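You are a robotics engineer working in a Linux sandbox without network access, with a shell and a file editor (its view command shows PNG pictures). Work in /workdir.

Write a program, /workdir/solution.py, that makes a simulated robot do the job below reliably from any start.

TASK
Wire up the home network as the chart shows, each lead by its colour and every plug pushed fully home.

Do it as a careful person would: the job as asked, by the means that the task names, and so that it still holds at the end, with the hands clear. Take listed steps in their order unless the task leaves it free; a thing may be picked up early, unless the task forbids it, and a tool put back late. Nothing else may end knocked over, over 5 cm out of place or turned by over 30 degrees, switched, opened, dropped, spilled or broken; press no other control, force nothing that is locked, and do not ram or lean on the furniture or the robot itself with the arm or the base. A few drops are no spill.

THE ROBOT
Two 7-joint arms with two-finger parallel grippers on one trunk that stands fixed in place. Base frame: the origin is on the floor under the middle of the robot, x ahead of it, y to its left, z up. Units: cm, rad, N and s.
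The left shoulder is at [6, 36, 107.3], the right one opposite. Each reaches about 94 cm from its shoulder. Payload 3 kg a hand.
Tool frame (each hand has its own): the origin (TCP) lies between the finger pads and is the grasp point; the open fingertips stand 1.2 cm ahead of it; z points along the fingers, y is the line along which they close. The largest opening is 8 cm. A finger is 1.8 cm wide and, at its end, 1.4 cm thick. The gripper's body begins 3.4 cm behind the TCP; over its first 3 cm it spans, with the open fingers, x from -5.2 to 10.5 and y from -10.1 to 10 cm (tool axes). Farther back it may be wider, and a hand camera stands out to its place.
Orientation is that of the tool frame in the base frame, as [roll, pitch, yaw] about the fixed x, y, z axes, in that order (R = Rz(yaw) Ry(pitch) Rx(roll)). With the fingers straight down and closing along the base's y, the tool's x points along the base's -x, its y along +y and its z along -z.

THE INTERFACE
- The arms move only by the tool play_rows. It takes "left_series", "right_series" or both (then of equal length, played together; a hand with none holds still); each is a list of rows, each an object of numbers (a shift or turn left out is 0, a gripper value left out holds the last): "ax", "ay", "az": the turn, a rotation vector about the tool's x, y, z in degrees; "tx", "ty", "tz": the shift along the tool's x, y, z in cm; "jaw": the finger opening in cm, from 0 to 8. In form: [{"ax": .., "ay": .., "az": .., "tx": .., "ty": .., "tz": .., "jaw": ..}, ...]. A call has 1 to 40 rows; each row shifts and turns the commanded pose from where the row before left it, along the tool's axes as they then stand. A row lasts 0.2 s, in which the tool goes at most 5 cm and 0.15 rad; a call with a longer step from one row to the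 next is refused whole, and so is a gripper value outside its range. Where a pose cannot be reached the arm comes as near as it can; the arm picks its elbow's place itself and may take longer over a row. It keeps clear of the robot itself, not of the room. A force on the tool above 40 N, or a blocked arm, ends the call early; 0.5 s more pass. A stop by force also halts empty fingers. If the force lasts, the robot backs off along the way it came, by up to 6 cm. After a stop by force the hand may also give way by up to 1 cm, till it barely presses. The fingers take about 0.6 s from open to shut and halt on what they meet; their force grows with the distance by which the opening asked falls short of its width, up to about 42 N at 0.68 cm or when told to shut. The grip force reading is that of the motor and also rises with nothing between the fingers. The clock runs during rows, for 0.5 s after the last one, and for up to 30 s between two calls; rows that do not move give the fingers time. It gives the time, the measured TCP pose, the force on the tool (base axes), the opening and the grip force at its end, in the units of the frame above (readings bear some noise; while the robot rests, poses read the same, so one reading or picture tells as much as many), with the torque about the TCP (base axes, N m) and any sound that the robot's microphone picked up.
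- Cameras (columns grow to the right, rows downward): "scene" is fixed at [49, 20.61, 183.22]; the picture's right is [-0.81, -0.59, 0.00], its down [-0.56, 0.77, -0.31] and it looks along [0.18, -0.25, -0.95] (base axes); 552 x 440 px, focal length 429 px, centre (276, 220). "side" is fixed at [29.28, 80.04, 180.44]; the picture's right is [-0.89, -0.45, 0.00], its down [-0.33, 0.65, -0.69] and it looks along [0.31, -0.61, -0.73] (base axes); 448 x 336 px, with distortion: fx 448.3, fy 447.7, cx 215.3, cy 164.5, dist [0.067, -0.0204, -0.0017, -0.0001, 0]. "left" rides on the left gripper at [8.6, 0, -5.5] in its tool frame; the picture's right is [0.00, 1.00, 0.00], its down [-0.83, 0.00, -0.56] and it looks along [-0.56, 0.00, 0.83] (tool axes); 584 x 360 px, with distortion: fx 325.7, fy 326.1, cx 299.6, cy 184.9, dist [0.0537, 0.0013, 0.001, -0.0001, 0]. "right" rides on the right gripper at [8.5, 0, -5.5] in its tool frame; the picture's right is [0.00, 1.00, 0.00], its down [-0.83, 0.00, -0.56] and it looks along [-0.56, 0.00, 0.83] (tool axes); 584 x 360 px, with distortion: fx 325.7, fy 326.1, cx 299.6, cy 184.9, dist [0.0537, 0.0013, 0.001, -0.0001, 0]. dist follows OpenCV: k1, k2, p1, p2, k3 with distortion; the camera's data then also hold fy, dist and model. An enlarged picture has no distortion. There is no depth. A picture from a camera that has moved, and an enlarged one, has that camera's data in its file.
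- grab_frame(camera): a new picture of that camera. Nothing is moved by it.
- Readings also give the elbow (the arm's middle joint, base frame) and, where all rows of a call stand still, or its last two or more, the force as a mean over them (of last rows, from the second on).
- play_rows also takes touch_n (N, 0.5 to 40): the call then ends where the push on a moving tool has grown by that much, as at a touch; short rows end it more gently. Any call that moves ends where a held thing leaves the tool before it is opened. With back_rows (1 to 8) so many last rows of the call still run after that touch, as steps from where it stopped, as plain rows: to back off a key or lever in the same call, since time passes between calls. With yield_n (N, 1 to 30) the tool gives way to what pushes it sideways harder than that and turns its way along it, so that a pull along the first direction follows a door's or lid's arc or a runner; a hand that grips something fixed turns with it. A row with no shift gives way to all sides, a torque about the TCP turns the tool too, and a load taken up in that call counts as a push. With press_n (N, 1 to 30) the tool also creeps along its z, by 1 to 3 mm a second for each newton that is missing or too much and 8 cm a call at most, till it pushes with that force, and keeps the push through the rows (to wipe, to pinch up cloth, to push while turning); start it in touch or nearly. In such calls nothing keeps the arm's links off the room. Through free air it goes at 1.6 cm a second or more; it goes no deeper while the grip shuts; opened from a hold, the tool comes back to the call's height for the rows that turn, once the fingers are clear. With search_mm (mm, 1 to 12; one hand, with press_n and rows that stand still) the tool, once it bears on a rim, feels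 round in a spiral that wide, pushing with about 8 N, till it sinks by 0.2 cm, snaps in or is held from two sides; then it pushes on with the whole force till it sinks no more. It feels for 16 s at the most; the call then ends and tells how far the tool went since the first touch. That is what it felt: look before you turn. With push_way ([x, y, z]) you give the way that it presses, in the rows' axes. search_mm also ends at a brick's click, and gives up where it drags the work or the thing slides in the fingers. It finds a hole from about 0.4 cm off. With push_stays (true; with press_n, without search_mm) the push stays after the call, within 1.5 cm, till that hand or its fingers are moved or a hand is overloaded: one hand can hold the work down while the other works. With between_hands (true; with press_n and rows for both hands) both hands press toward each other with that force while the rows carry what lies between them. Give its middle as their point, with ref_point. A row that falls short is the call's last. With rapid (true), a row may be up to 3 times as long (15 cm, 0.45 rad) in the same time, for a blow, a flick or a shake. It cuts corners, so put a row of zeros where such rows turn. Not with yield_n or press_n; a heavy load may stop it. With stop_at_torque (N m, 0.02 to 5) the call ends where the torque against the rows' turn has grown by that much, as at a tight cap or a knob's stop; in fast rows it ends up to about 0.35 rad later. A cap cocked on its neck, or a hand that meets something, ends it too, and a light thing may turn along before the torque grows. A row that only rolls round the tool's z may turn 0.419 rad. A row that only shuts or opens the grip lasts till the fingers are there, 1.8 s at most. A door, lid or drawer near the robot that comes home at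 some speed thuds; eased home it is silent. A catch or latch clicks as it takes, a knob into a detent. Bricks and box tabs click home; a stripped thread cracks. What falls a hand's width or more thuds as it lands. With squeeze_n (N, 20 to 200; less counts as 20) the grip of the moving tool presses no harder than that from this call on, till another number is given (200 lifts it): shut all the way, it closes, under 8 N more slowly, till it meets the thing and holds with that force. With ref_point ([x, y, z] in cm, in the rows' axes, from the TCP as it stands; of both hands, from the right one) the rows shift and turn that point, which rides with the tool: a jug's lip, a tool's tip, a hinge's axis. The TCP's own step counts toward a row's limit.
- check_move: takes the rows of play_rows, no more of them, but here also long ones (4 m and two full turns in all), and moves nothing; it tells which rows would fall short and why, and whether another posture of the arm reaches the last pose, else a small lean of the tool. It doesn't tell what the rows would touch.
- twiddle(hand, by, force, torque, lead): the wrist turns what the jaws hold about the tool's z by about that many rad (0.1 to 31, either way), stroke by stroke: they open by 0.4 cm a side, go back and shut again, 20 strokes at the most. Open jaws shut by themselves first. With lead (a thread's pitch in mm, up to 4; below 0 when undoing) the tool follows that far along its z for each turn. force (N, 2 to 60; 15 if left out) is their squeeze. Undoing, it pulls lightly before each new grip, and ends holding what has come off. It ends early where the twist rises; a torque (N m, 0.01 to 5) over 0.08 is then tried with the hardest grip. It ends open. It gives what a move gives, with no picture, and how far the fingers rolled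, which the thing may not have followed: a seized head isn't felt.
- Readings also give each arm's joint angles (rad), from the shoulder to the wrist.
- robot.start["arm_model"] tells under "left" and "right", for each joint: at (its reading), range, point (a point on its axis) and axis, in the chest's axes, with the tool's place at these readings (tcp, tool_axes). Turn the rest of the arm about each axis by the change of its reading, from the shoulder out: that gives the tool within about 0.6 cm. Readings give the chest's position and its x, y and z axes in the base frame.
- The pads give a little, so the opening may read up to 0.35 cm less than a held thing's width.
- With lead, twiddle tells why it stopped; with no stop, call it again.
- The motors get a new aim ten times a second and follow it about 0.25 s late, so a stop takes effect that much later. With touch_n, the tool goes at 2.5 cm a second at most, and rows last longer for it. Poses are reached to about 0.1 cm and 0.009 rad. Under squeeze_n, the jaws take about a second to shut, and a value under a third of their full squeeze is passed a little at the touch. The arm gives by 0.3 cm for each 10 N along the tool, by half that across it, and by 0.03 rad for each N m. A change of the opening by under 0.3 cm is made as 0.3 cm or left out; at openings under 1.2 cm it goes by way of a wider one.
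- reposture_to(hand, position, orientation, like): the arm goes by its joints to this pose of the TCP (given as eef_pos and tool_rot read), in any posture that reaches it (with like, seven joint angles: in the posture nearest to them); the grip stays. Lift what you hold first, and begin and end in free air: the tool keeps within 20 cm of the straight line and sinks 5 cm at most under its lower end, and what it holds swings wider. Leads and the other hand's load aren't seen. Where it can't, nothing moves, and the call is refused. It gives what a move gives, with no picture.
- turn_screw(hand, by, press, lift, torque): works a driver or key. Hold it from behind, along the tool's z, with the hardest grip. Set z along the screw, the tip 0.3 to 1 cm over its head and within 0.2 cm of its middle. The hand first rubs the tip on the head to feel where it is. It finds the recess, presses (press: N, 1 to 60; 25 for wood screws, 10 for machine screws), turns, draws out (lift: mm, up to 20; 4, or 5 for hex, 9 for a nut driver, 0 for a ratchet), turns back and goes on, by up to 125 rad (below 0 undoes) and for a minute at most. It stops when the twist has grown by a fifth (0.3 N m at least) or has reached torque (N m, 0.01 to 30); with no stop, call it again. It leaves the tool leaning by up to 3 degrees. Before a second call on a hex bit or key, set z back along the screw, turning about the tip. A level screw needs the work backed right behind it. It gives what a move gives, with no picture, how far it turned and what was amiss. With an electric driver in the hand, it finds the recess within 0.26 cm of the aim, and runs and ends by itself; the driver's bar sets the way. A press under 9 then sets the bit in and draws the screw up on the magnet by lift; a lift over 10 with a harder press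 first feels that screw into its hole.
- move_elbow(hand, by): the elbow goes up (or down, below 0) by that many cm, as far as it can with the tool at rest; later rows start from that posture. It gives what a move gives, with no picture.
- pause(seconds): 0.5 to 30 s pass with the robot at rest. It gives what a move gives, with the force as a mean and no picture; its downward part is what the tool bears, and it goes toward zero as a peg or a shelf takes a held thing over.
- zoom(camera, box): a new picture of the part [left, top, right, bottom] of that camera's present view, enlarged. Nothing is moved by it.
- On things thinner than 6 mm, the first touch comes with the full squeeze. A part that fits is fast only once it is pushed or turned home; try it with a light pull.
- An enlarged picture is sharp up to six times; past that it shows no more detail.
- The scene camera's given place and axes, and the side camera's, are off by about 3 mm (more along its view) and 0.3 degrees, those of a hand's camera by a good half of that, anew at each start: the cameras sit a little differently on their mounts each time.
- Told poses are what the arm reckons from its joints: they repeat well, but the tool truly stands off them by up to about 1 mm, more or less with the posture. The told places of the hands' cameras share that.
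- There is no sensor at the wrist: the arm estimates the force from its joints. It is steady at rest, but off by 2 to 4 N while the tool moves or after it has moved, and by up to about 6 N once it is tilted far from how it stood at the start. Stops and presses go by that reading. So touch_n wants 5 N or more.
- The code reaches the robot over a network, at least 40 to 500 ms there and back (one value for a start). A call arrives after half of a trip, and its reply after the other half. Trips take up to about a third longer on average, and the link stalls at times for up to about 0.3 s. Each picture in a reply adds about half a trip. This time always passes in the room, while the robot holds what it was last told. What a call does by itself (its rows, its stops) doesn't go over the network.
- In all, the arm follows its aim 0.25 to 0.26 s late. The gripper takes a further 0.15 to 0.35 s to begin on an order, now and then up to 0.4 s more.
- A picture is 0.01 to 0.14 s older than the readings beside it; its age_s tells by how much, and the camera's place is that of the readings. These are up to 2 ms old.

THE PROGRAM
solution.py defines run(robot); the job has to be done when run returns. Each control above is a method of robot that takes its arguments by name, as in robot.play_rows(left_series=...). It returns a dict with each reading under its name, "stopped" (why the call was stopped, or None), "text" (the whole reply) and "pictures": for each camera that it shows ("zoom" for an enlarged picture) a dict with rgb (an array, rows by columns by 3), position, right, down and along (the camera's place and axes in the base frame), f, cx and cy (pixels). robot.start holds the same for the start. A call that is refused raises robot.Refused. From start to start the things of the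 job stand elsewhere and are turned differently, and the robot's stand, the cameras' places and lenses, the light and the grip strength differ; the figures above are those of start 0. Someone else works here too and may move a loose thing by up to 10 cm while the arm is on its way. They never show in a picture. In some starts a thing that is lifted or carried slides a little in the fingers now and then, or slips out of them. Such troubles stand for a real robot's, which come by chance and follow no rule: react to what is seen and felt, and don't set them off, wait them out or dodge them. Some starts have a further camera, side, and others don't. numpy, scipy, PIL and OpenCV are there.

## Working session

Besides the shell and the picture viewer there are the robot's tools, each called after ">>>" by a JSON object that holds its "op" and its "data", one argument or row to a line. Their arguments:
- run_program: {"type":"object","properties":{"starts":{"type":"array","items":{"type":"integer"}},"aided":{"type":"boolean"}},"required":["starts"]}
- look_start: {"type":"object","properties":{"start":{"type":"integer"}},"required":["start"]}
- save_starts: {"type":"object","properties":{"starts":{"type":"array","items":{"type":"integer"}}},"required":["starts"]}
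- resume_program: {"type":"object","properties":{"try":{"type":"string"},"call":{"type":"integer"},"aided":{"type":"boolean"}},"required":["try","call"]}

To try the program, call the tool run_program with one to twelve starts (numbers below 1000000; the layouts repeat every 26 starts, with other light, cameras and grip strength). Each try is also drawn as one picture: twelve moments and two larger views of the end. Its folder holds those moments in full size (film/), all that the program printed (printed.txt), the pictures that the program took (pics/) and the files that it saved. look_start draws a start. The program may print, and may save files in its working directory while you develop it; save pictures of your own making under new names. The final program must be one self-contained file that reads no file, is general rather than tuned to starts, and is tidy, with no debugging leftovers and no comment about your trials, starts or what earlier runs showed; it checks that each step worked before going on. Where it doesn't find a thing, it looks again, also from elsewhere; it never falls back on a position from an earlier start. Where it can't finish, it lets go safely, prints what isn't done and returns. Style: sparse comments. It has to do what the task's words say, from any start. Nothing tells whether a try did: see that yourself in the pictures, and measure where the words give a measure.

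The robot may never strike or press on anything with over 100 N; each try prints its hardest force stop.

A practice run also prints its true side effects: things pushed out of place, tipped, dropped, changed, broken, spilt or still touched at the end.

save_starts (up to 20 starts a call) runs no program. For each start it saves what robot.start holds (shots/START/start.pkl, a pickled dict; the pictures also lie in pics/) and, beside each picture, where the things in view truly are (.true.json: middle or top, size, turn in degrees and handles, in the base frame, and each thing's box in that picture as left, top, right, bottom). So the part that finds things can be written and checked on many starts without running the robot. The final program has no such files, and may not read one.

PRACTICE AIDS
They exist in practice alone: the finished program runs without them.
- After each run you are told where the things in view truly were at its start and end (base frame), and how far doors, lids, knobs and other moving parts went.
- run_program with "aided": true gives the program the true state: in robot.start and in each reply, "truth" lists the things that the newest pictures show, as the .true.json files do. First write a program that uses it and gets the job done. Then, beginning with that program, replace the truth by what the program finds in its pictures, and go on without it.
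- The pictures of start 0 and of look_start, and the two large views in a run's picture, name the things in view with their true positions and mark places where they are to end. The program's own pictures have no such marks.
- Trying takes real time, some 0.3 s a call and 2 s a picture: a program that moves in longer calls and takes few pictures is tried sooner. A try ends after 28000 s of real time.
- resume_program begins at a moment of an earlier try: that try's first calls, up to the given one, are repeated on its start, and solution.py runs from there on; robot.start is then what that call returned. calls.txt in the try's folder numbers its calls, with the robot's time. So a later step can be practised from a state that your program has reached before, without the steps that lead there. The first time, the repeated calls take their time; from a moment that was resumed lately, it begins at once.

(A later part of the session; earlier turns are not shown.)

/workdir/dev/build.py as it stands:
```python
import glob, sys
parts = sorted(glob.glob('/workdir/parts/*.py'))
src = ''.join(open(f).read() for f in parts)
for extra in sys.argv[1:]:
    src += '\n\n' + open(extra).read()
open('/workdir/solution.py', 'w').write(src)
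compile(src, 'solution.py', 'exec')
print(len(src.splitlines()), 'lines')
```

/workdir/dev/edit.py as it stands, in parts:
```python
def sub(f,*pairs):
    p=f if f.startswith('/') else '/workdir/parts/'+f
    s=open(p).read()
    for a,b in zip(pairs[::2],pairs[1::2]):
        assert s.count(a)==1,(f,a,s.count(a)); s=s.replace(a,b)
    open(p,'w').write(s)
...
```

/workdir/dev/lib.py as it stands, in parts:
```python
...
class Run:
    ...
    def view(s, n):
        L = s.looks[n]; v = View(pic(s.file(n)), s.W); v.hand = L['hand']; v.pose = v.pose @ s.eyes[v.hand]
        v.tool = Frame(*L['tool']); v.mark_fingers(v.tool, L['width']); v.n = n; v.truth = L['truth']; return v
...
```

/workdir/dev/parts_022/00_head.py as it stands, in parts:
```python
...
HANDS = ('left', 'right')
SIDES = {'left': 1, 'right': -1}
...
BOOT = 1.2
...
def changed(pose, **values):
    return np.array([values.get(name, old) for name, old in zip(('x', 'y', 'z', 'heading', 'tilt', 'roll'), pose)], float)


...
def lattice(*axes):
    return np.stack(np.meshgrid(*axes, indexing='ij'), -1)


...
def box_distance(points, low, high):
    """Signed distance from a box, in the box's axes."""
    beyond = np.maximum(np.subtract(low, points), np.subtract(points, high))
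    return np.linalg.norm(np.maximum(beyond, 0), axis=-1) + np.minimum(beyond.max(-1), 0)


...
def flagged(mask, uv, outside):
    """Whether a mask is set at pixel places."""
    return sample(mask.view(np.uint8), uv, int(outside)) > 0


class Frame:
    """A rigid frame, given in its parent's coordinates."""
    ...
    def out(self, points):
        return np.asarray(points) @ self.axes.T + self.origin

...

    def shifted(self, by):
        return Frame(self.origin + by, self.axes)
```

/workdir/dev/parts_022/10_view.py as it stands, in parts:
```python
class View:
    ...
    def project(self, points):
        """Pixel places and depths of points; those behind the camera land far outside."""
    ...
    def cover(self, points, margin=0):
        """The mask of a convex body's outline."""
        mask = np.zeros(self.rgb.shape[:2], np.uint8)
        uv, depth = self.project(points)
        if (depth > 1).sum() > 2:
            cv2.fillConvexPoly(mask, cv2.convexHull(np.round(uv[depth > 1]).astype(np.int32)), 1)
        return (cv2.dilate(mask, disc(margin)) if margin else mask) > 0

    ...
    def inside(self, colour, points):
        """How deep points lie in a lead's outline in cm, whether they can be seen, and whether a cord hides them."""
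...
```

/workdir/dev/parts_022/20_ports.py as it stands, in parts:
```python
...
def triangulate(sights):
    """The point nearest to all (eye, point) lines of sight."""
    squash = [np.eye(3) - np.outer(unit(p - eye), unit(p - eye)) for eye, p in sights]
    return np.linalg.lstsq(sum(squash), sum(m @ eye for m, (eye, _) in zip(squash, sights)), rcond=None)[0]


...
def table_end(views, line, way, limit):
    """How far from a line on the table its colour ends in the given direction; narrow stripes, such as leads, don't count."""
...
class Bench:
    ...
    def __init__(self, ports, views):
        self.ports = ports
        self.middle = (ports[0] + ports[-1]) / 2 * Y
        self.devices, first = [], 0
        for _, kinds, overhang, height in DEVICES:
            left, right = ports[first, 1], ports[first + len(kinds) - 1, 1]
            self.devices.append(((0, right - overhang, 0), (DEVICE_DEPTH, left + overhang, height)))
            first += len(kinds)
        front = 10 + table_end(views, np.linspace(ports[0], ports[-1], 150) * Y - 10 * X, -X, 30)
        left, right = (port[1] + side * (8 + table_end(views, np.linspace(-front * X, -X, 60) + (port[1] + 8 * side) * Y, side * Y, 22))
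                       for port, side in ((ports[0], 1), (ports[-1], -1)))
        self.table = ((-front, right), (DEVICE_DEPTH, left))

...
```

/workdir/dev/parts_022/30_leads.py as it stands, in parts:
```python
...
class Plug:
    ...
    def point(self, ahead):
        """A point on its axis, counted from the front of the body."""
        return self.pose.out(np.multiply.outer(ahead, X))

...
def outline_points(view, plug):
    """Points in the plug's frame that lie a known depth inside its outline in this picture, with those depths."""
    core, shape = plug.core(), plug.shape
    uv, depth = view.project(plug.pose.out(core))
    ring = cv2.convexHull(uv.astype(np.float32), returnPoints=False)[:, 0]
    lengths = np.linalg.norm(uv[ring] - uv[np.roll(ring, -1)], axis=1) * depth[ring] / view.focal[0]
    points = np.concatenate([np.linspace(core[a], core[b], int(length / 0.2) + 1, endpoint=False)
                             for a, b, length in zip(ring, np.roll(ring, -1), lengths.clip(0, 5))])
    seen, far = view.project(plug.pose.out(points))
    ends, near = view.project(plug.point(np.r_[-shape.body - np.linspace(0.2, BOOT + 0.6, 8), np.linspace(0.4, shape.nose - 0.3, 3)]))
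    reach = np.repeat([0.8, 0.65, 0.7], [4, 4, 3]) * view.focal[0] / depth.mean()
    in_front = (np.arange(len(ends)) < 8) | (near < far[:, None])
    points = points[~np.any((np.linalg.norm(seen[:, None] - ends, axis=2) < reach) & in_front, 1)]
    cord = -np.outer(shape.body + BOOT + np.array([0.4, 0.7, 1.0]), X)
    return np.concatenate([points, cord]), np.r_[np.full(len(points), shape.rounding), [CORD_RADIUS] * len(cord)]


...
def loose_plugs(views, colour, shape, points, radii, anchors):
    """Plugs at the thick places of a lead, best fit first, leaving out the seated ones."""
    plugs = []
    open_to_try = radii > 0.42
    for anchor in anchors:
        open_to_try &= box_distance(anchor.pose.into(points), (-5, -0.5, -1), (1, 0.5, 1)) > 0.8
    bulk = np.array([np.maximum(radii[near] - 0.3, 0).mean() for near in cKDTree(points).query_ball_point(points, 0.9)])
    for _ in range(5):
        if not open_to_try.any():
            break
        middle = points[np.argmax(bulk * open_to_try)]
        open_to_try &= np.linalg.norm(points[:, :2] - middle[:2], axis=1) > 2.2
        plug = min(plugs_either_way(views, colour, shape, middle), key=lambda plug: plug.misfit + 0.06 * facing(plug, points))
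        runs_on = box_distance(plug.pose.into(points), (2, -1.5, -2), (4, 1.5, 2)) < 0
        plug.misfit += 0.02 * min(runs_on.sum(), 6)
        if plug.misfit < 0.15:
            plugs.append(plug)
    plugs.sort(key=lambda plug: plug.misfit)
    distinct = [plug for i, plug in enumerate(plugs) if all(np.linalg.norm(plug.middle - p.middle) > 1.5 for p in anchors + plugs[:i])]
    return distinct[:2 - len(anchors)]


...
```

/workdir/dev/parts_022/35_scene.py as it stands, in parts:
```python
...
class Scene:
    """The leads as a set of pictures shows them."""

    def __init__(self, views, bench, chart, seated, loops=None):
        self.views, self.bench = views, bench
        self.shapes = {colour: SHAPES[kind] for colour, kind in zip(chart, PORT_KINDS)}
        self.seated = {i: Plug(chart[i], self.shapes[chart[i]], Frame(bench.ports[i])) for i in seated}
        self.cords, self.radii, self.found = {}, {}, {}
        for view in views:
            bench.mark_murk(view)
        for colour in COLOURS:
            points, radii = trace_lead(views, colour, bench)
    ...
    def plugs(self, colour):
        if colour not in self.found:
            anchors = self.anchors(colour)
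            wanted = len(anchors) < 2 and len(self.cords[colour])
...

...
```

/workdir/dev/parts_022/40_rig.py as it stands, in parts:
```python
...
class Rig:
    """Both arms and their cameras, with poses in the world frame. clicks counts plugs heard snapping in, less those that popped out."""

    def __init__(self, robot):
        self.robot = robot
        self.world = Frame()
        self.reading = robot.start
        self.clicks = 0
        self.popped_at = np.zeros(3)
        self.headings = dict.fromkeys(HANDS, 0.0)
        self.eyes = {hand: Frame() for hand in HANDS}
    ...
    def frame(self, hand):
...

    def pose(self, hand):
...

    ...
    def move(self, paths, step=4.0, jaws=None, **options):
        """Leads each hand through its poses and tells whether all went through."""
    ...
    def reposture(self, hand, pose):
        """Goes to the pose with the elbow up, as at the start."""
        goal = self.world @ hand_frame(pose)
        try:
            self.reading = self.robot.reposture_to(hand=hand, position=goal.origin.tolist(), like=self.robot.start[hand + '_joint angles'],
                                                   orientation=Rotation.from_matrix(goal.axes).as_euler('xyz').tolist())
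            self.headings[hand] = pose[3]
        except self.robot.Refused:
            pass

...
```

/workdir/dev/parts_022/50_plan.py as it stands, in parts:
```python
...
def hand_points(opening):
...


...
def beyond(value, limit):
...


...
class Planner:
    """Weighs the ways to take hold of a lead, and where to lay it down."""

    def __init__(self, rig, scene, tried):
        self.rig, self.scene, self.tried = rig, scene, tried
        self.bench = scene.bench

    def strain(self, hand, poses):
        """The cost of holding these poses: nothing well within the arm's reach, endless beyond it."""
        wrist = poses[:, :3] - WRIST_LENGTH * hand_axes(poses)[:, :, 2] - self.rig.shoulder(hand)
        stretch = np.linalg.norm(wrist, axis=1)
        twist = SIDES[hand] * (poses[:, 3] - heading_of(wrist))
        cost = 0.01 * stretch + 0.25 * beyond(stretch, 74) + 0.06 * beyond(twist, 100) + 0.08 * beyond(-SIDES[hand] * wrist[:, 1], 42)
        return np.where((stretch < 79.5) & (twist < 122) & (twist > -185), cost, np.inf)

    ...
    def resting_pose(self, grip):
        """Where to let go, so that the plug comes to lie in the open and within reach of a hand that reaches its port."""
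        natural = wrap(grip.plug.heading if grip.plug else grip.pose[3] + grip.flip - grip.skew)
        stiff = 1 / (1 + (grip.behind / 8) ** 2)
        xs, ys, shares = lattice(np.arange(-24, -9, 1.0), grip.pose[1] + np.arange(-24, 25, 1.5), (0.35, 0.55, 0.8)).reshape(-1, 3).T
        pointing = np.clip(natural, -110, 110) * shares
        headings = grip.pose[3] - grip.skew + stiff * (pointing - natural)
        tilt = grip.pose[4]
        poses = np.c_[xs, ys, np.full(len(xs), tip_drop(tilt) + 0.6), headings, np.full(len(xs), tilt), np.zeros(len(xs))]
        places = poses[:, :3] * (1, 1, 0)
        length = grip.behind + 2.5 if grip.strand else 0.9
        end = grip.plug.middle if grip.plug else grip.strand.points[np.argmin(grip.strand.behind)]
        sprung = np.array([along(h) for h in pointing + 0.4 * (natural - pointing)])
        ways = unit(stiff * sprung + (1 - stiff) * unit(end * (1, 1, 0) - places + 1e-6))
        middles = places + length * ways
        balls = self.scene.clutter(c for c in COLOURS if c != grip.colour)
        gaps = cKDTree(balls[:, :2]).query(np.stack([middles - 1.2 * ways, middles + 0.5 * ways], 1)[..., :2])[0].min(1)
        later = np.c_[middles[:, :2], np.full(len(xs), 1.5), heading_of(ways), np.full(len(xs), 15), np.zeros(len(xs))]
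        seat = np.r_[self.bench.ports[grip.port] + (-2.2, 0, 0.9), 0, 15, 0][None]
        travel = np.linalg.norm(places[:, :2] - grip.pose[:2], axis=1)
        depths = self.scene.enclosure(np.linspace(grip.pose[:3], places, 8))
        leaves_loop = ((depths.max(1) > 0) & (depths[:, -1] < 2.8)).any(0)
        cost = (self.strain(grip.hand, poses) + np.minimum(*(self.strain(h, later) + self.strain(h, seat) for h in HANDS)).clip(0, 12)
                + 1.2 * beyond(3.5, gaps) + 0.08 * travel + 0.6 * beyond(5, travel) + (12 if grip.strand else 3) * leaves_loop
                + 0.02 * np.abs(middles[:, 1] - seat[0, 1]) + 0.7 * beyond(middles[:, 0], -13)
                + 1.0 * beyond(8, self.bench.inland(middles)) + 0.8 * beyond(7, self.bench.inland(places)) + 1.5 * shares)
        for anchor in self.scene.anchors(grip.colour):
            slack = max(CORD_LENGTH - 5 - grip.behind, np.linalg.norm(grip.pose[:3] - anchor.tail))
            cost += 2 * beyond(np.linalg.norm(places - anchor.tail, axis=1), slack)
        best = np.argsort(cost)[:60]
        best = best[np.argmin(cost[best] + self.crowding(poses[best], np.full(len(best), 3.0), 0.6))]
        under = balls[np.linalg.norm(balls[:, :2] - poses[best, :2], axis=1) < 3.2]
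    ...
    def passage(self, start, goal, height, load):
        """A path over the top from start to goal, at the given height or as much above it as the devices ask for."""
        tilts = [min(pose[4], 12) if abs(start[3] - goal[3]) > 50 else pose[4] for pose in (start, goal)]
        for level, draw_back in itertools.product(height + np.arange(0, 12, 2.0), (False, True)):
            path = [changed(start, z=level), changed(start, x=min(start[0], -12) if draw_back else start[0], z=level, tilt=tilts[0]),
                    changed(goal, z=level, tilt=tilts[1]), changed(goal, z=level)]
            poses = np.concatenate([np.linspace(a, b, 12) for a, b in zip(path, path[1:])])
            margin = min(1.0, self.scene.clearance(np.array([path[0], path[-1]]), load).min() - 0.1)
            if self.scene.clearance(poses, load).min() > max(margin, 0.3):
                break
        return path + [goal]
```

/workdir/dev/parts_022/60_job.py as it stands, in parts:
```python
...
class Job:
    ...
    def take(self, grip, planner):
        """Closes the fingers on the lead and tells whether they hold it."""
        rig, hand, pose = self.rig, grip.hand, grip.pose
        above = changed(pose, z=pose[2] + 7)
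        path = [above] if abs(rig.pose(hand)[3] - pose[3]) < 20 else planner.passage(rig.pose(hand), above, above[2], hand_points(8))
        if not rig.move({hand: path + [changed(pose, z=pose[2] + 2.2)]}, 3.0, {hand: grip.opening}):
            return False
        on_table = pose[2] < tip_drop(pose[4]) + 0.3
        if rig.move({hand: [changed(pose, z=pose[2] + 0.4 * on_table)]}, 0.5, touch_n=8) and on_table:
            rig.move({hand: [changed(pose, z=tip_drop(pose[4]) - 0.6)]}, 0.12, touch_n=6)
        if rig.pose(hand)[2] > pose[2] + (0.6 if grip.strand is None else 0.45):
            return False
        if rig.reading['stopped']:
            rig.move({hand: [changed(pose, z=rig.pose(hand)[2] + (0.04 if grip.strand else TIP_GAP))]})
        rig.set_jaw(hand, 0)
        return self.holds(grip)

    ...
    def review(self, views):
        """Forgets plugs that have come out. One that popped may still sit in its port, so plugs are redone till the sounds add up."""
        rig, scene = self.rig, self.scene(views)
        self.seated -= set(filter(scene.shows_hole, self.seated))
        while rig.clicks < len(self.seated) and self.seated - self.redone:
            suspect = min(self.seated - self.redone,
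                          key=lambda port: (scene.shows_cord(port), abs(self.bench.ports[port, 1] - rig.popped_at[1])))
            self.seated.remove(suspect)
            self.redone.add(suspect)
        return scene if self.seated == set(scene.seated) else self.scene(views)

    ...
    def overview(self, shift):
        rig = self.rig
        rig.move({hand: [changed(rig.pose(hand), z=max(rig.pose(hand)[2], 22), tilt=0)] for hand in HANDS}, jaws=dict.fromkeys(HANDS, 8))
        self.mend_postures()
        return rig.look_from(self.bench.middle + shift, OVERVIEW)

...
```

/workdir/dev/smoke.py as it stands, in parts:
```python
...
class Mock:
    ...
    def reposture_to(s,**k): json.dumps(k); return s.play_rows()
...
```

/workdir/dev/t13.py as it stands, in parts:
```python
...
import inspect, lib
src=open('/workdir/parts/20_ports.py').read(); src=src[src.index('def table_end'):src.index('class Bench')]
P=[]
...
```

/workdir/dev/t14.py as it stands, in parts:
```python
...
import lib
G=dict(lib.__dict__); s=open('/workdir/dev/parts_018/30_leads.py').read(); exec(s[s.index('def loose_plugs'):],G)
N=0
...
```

```bash
cd /workdir; python3 - <<'E'
import sys; sys.path.insert(0,'dev')
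from edit import *
sub('00_head.py','''

    def shifted(self, by):
        return Frame(self.origin + by, self.axes)
''','\n',
'''    """Whether a mask is set at pixel places."""
''','',
'''    """Signed distance from a box, in the box's axes."""
''','''    """Signed distance, negative inside."""
''')
sub('10_view.py','''        """The mask of a convex body's outline."""
''','')
sub('20_ports.py','''        left, right = (port[1] + side * (8 + table_end(views, np.linspace(-front * X, -X, 60) + (port[1] + 8 * side) * Y, side * Y, 22))
                       for port, side in ((ports[0], 1), (ports[-1], -1)))
''','''        crossing = np.linspace(-front * X, -X, 60)
        left, right = (y + side * table_end(views, crossing + y * Y, side * Y, 22)
                       for y, side in ((ports[0, 1] + 8, 1), (ports[-1, 1] - 8, -1)))
''','''    """The point nearest to all (eye, point) lines of sight."""
''','')
sub('30_leads.py','''    ends, near = view.project(plug.point(np.r_[-shape.body - np.linspace(0.2, BOOT + 0.6, 8), np.linspace(0.4, shape.nose - 0.3, 3)]))
''','''    boot, nose = -shape.body - np.linspace(0.2, BOOT + 0.6, 8), np.linspace(0.4, shape.nose - 0.3, 3)
    ends, near = view.project(plug.point(np.r_[boot, nose]))
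''','''    distinct = [plug for i, plug in enumerate(plugs) if all(np.linalg.norm(plug.middle - p.middle) > 1.5 for p in anchors + plugs[:i])]
''','''    distinct = [plug for i, plug in enumerate(plugs)
                if all(np.linalg.norm(plug.middle - other.middle) > 1.5 for other in anchors + plugs[:i])]
''')
sub('35_scene.py','''    """The leads as a set of pictures shows them."""

''','')
sub('40_rig.py','''    """Both arms and their cameras, with poses in the world frame. clicks counts plugs heard snapping in, less those that popped out."""
''','''    """Both arms and their cameras. clicks counts the plugs heard snapping in, less those that popped out."""
''','''            self.reading = self.robot.reposture_to(hand=hand, position=goal.origin.tolist(), like=self.robot.start[hand + '_joint angles'],
                                                   orientation=Rotation.from_matrix(goal.axes).as_euler('xyz').tolist())
''','''            self.reading = self.robot.reposture_to(hand=hand, position=goal.origin.tolist(),
                                                   orientation=Rotation.from_matrix(goal.axes).as_euler('xyz').tolist(),
                                                   like=self.robot.start[hand + '_joint angles'])
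''','"""Goes to the pose with the elbow up, as at the start."""','"""Goes to the pose with the elbow up."""')
sub('50_plan.py','''        cost = 0.01 * stretch + 0.25 * beyond(stretch, 74) + 0.06 * beyond(twist, 100) + 0.08 * beyond(-SIDES[hand] * wrist[:, 1], 42)
''','''        across = -SIDES[hand] * wrist[:, 1]
        cost = 0.01 * stretch + 0.25 * beyond(stretch, 74) + 0.06 * beyond(twist, 100) + 0.08 * beyond(across, 42)
''','''        xs, ys, shares = lattice(np.arange(-24, -9, 1.0), grip.pose[1] + np.arange(-24, 25, 1.5), (0.35, 0.55, 0.8)).reshape(-1, 3).T
''','''        xs, ys, shares = lattice(np.arange(-24, -9, 1.0), grip.pose[1] + np.arange(-24, 25, 1.5),
                                 (0.35, 0.55, 0.8)).reshape(-1, 3).T
''','''        cost = (self.strain(grip.hand, poses) + np.minimum(*(self.strain(h, later) + self.strain(h, seat) for h in HANDS)).clip(0, 12)
''','''        next_grip = np.minimum(*(self.strain(hand, later) + self.strain(hand, seat) for hand in HANDS)).clip(0, 12)
        cost = (self.strain(grip.hand, poses) + next_grip
''','''            path = [changed(start, z=level), changed(start, x=min(start[0], -12) if draw_back else start[0], z=level, tilt=tilts[0]),
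''','''            back = min(start[0], -12) if draw_back else start[0]
            path = [changed(start, z=level), changed(start, x=back, z=level, tilt=tilts[0]),
''','''    """Weighs the ways to take hold of a lead, and where to lay it down."""

''','')
sub('60_job.py','''        path = [above] if abs(rig.pose(hand)[3] - pose[3]) < 20 else planner.passage(rig.pose(hand), above, above[2], hand_points(8))
''','''        aligned = abs(rig.pose(hand)[3] - pose[3]) < 20
        path = [above] if aligned else planner.passage(rig.pose(hand), above, above[2], hand_points(8))
''','''"""Forgets plugs that have come out. One that popped may still sit in its port, so plugs are redone till the sounds add up."""''',
'''"""Forgets plugs that have come out, and marks suspect ones to be redone till the sounds add up."""''',
'''        rig.move({hand: [changed(rig.pose(hand), z=max(rig.pose(hand)[2], 22), tilt=0)] for hand in HANDS}, jaws=dict.fromkeys(HANDS, 8))
''','''        raised = {hand: [changed(rig.pose(hand), z=max(rig.pose(hand)[2], 22), tilt=0)] for hand in HANDS}
        rig.move(raised, jaws=dict.fromkeys(HANDS, 8))
''')
E
grep -h '"""' parts/*.py | sed 's/^ *//' | cut -c1-125; sed -n '/def inverse/,/^class View/p' parts/00_head.py parts/10_view.py
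```

```text
"""Wires up the home network: reads the chart, finds ports and leads, and plugs each lead in.
"""
"""A plug's measures. Its own frame starts at the front of the body, with x toward the nose.
"""
"""The job can't be carried on."""
"""Tool axes of poses (x, y, z, heading, tilt, roll): fingers down, leaning forward by tilt, the camera behind."""
"""The fingers in the tool frame, from the pads up."""
"""Signed distance, negative inside."""
"""Bilinear values of an image at pixel places of any shape."""
"""A rigid frame, given in its parent's coordinates."""
"""A picture with its camera model and the masks of the leads' colours."""
"""The commonest colour among the brighter pixels, which is the table's."""
"""Pixel places and depths of points; those behind the camera land far outside."""
"""Where the pixels' rays meet the plane at that level of an axis."""
"""Signed distance in pixels into a lead's mask, bridged where other cords cross it, and where that is unsure."""
"""How deep points lie in a lead's outline in cm, whether they can be seen, and whether a cord hides them."""
"""How far ahead the coloured leads lie, and the level at which all pictures show them in the same place."""
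"""How clearly the picture shows a dark hole in an even, bright plate at each of the centres."""
"""Likely ports, as places at the given level with their kind and score."""
"""Points on the hole's edge, across and up, with their outward normals."""
"""Moves a port's centre within the face till the picture is symmetric about it."""
"""The ports from left to right, or None if they aren't all seen in a row near that level."""
"""Fits a level row of ports, and how each hand's camera sits, to all sightings.
"""
"""How far from a line on the table its colour ends in the given direction; narrow stripes, such as leads, don't count."""
"""What stands fixed: the ports, the devices' cases and the table's outline."""
"""How far points lie inside the table's outline."""
"""Marks where the background is too dark to tell a black lead."""
"""The colours of the chart's plug symbols from left to right, or None if they can't be read."""
"""Strength, place and colour of each colour's two strongest blots on the line through two places."""
"""Places of the local maxima, the highest first."""
"""A point on its axis, counted from the front of the body."""
"""Corners of the body less its rounding, in its own frame."""
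"""Points in the plug's frame that lie a known depth inside its outline in this picture, with those depths."""
"""Fits the plug make(v) to its outlines; the masks may be a little too wide or too narrow."""
"""Fits a plug that lies on the table or on other cords."""
"""Robust Gauss-Newton with derivatives taken over the given steps."""
"""Points along a lead's middle line with its radius there, from where the pictures agree."""
"""Which points belong to the lead and not to a speck, a box or the shadow of the things beside."""
"""Plugs at the thick places of a lead, best fit first, leaving out the seated ones."""
"""From -1 where the nearby cord lies behind the plug to 1 where it lies before its nose."""
"""Fits a plug at a thick place, for the likeliest heading and for the likeliest one against that."""
"""A lead's cord as seen from a free end: its points, and how far each lies behind the plug."""
"""The cord's direction toward the free end at the chosen points."""
"""The sides of the area that a fully plugged lead encloses with the devices."""
"""How deep points lie in each closed loop."""
"""Balls (x, y, z, radius) that cover those leads."""
"""The cord, across hidden stretches, from a loose plug on or else from the loosest end that shows."""
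"""The part of an earlier strand that these pictures show again."""
"""How near points of the tool frame come to the devices and the seated plugs at each pose."""
"""Rows that lead the tool from pose to pose, in steps of at most step cm and swing degrees."""
"""Both arms and their cameras. clicks counts the plugs heard snapping in, less those that popped out."""
"""Leads each hand through its poses and tells whether all went through."""
"""Pushes toward the devices as hard as the arm allows."""
"""Whether the elbow has swung far to one side."""
"""Goes to the pose with the elbow up."""
"""Pictures from both hands, held either side of the middle at each (ahead, apart, height, tilt)."""
"""A way to take hold of a lead: by a plug's body or, with a strand, by its cord."""
"""Points all over the faces of boxes."""
"""How far the fingertips reach below the TCP."""
"""How far the balls keep from where the fingers come down, and from the gap between them."""
"""The cost of holding these poses: nothing well within the arm's reach, endless beyond it."""
"""The cost of coming near the devices and the seated plugs, and of trying the same thing again."""
"""The hand's pose with the held plug home in the port."""
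"""Where to let go, so that the plug comes to lie in the open and within reach of a hand that reaches its port."""
"""For a plug on its narrow side: the paths on which one fingertip rolls it over, the roomier first."""
"""A path over the top from start to goal, at the given height or as much above it as the devices ask for."""
"""Finds the ports and makes the row frame the world."""
"""Each loose plug of a lead with its port; the plug is None where it doesn't show."""
"""The cost of closing this lead's loop over the loose plugs of others."""
"""The cheapest next grip. What lies near the devices goes first, since plugged leads would cover it."""
"""The cheapest grip on that end of a lead which the arm can get to."""
"""Two pictures from just above the grip; the hand stays over it."""
"""Looks closely and plans the grip anew, since the lead may have been moved."""
"""Closes the fingers on the lead and tells whether they hold it."""
"""Opens the fingers a little and lifts them clear; a cord that has caught them is given slack."""
"""Pulls the held plug straight back if it sits in a port."""
"""Brings the held end into the open, or as far toward there as the cord goes."""
"""Whether the fingers have closed on the broad faces of a flat plug."""
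"""Rolls the held plug onto its broad face; where there is no room for that, it is moved first."""
"""Carries the plug to its port and pushes it home."""
"""Takes one end of a lead and plugs it in, or else leaves it lying better."""
"""Unplugs the finished lead that hangs nearest to a loose plug; it is plugged in again once that is out of the way."""
"""Forgets plugs that have come out, and marks suspect ones to be redone till the sounds add up."""
"""Says what is left, sets down whatever is held and takes the hands away."""
    def inverse(self):
        return Frame(-self.origin @ self.axes, self.axes.T)


class View:
```

```bash
cd /workdir && python3 dev/build.py dev/dbg.py && python3 dev/smoke.py; ls; ls parts; wc -l parts/*.py
```

```text
1564 lines
smoke ok  red~+ red~+ red~+ gre~+ gre9!plug!tip+ gre~+ U0 U1 yel3!take Q
data
dev
parts
pics
runs
shots
solution.py
start0
v
00_head.py
10_view.py
20_ports.py
25_chart.py
30_leads.py
35_scene.py
40_rig.py
50_plan.py
60_job.py
  182 parts/00_head.py
  119 parts/10_view.py
  175 parts/20_ports.py
   38 parts/25_chart.py
  214 parts/30_leads.py
  105 parts/35_scene.py
  107 parts/40_rig.py
  198 parts/50_plan.py
  335 parts/60_job.py
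 1473 total
```

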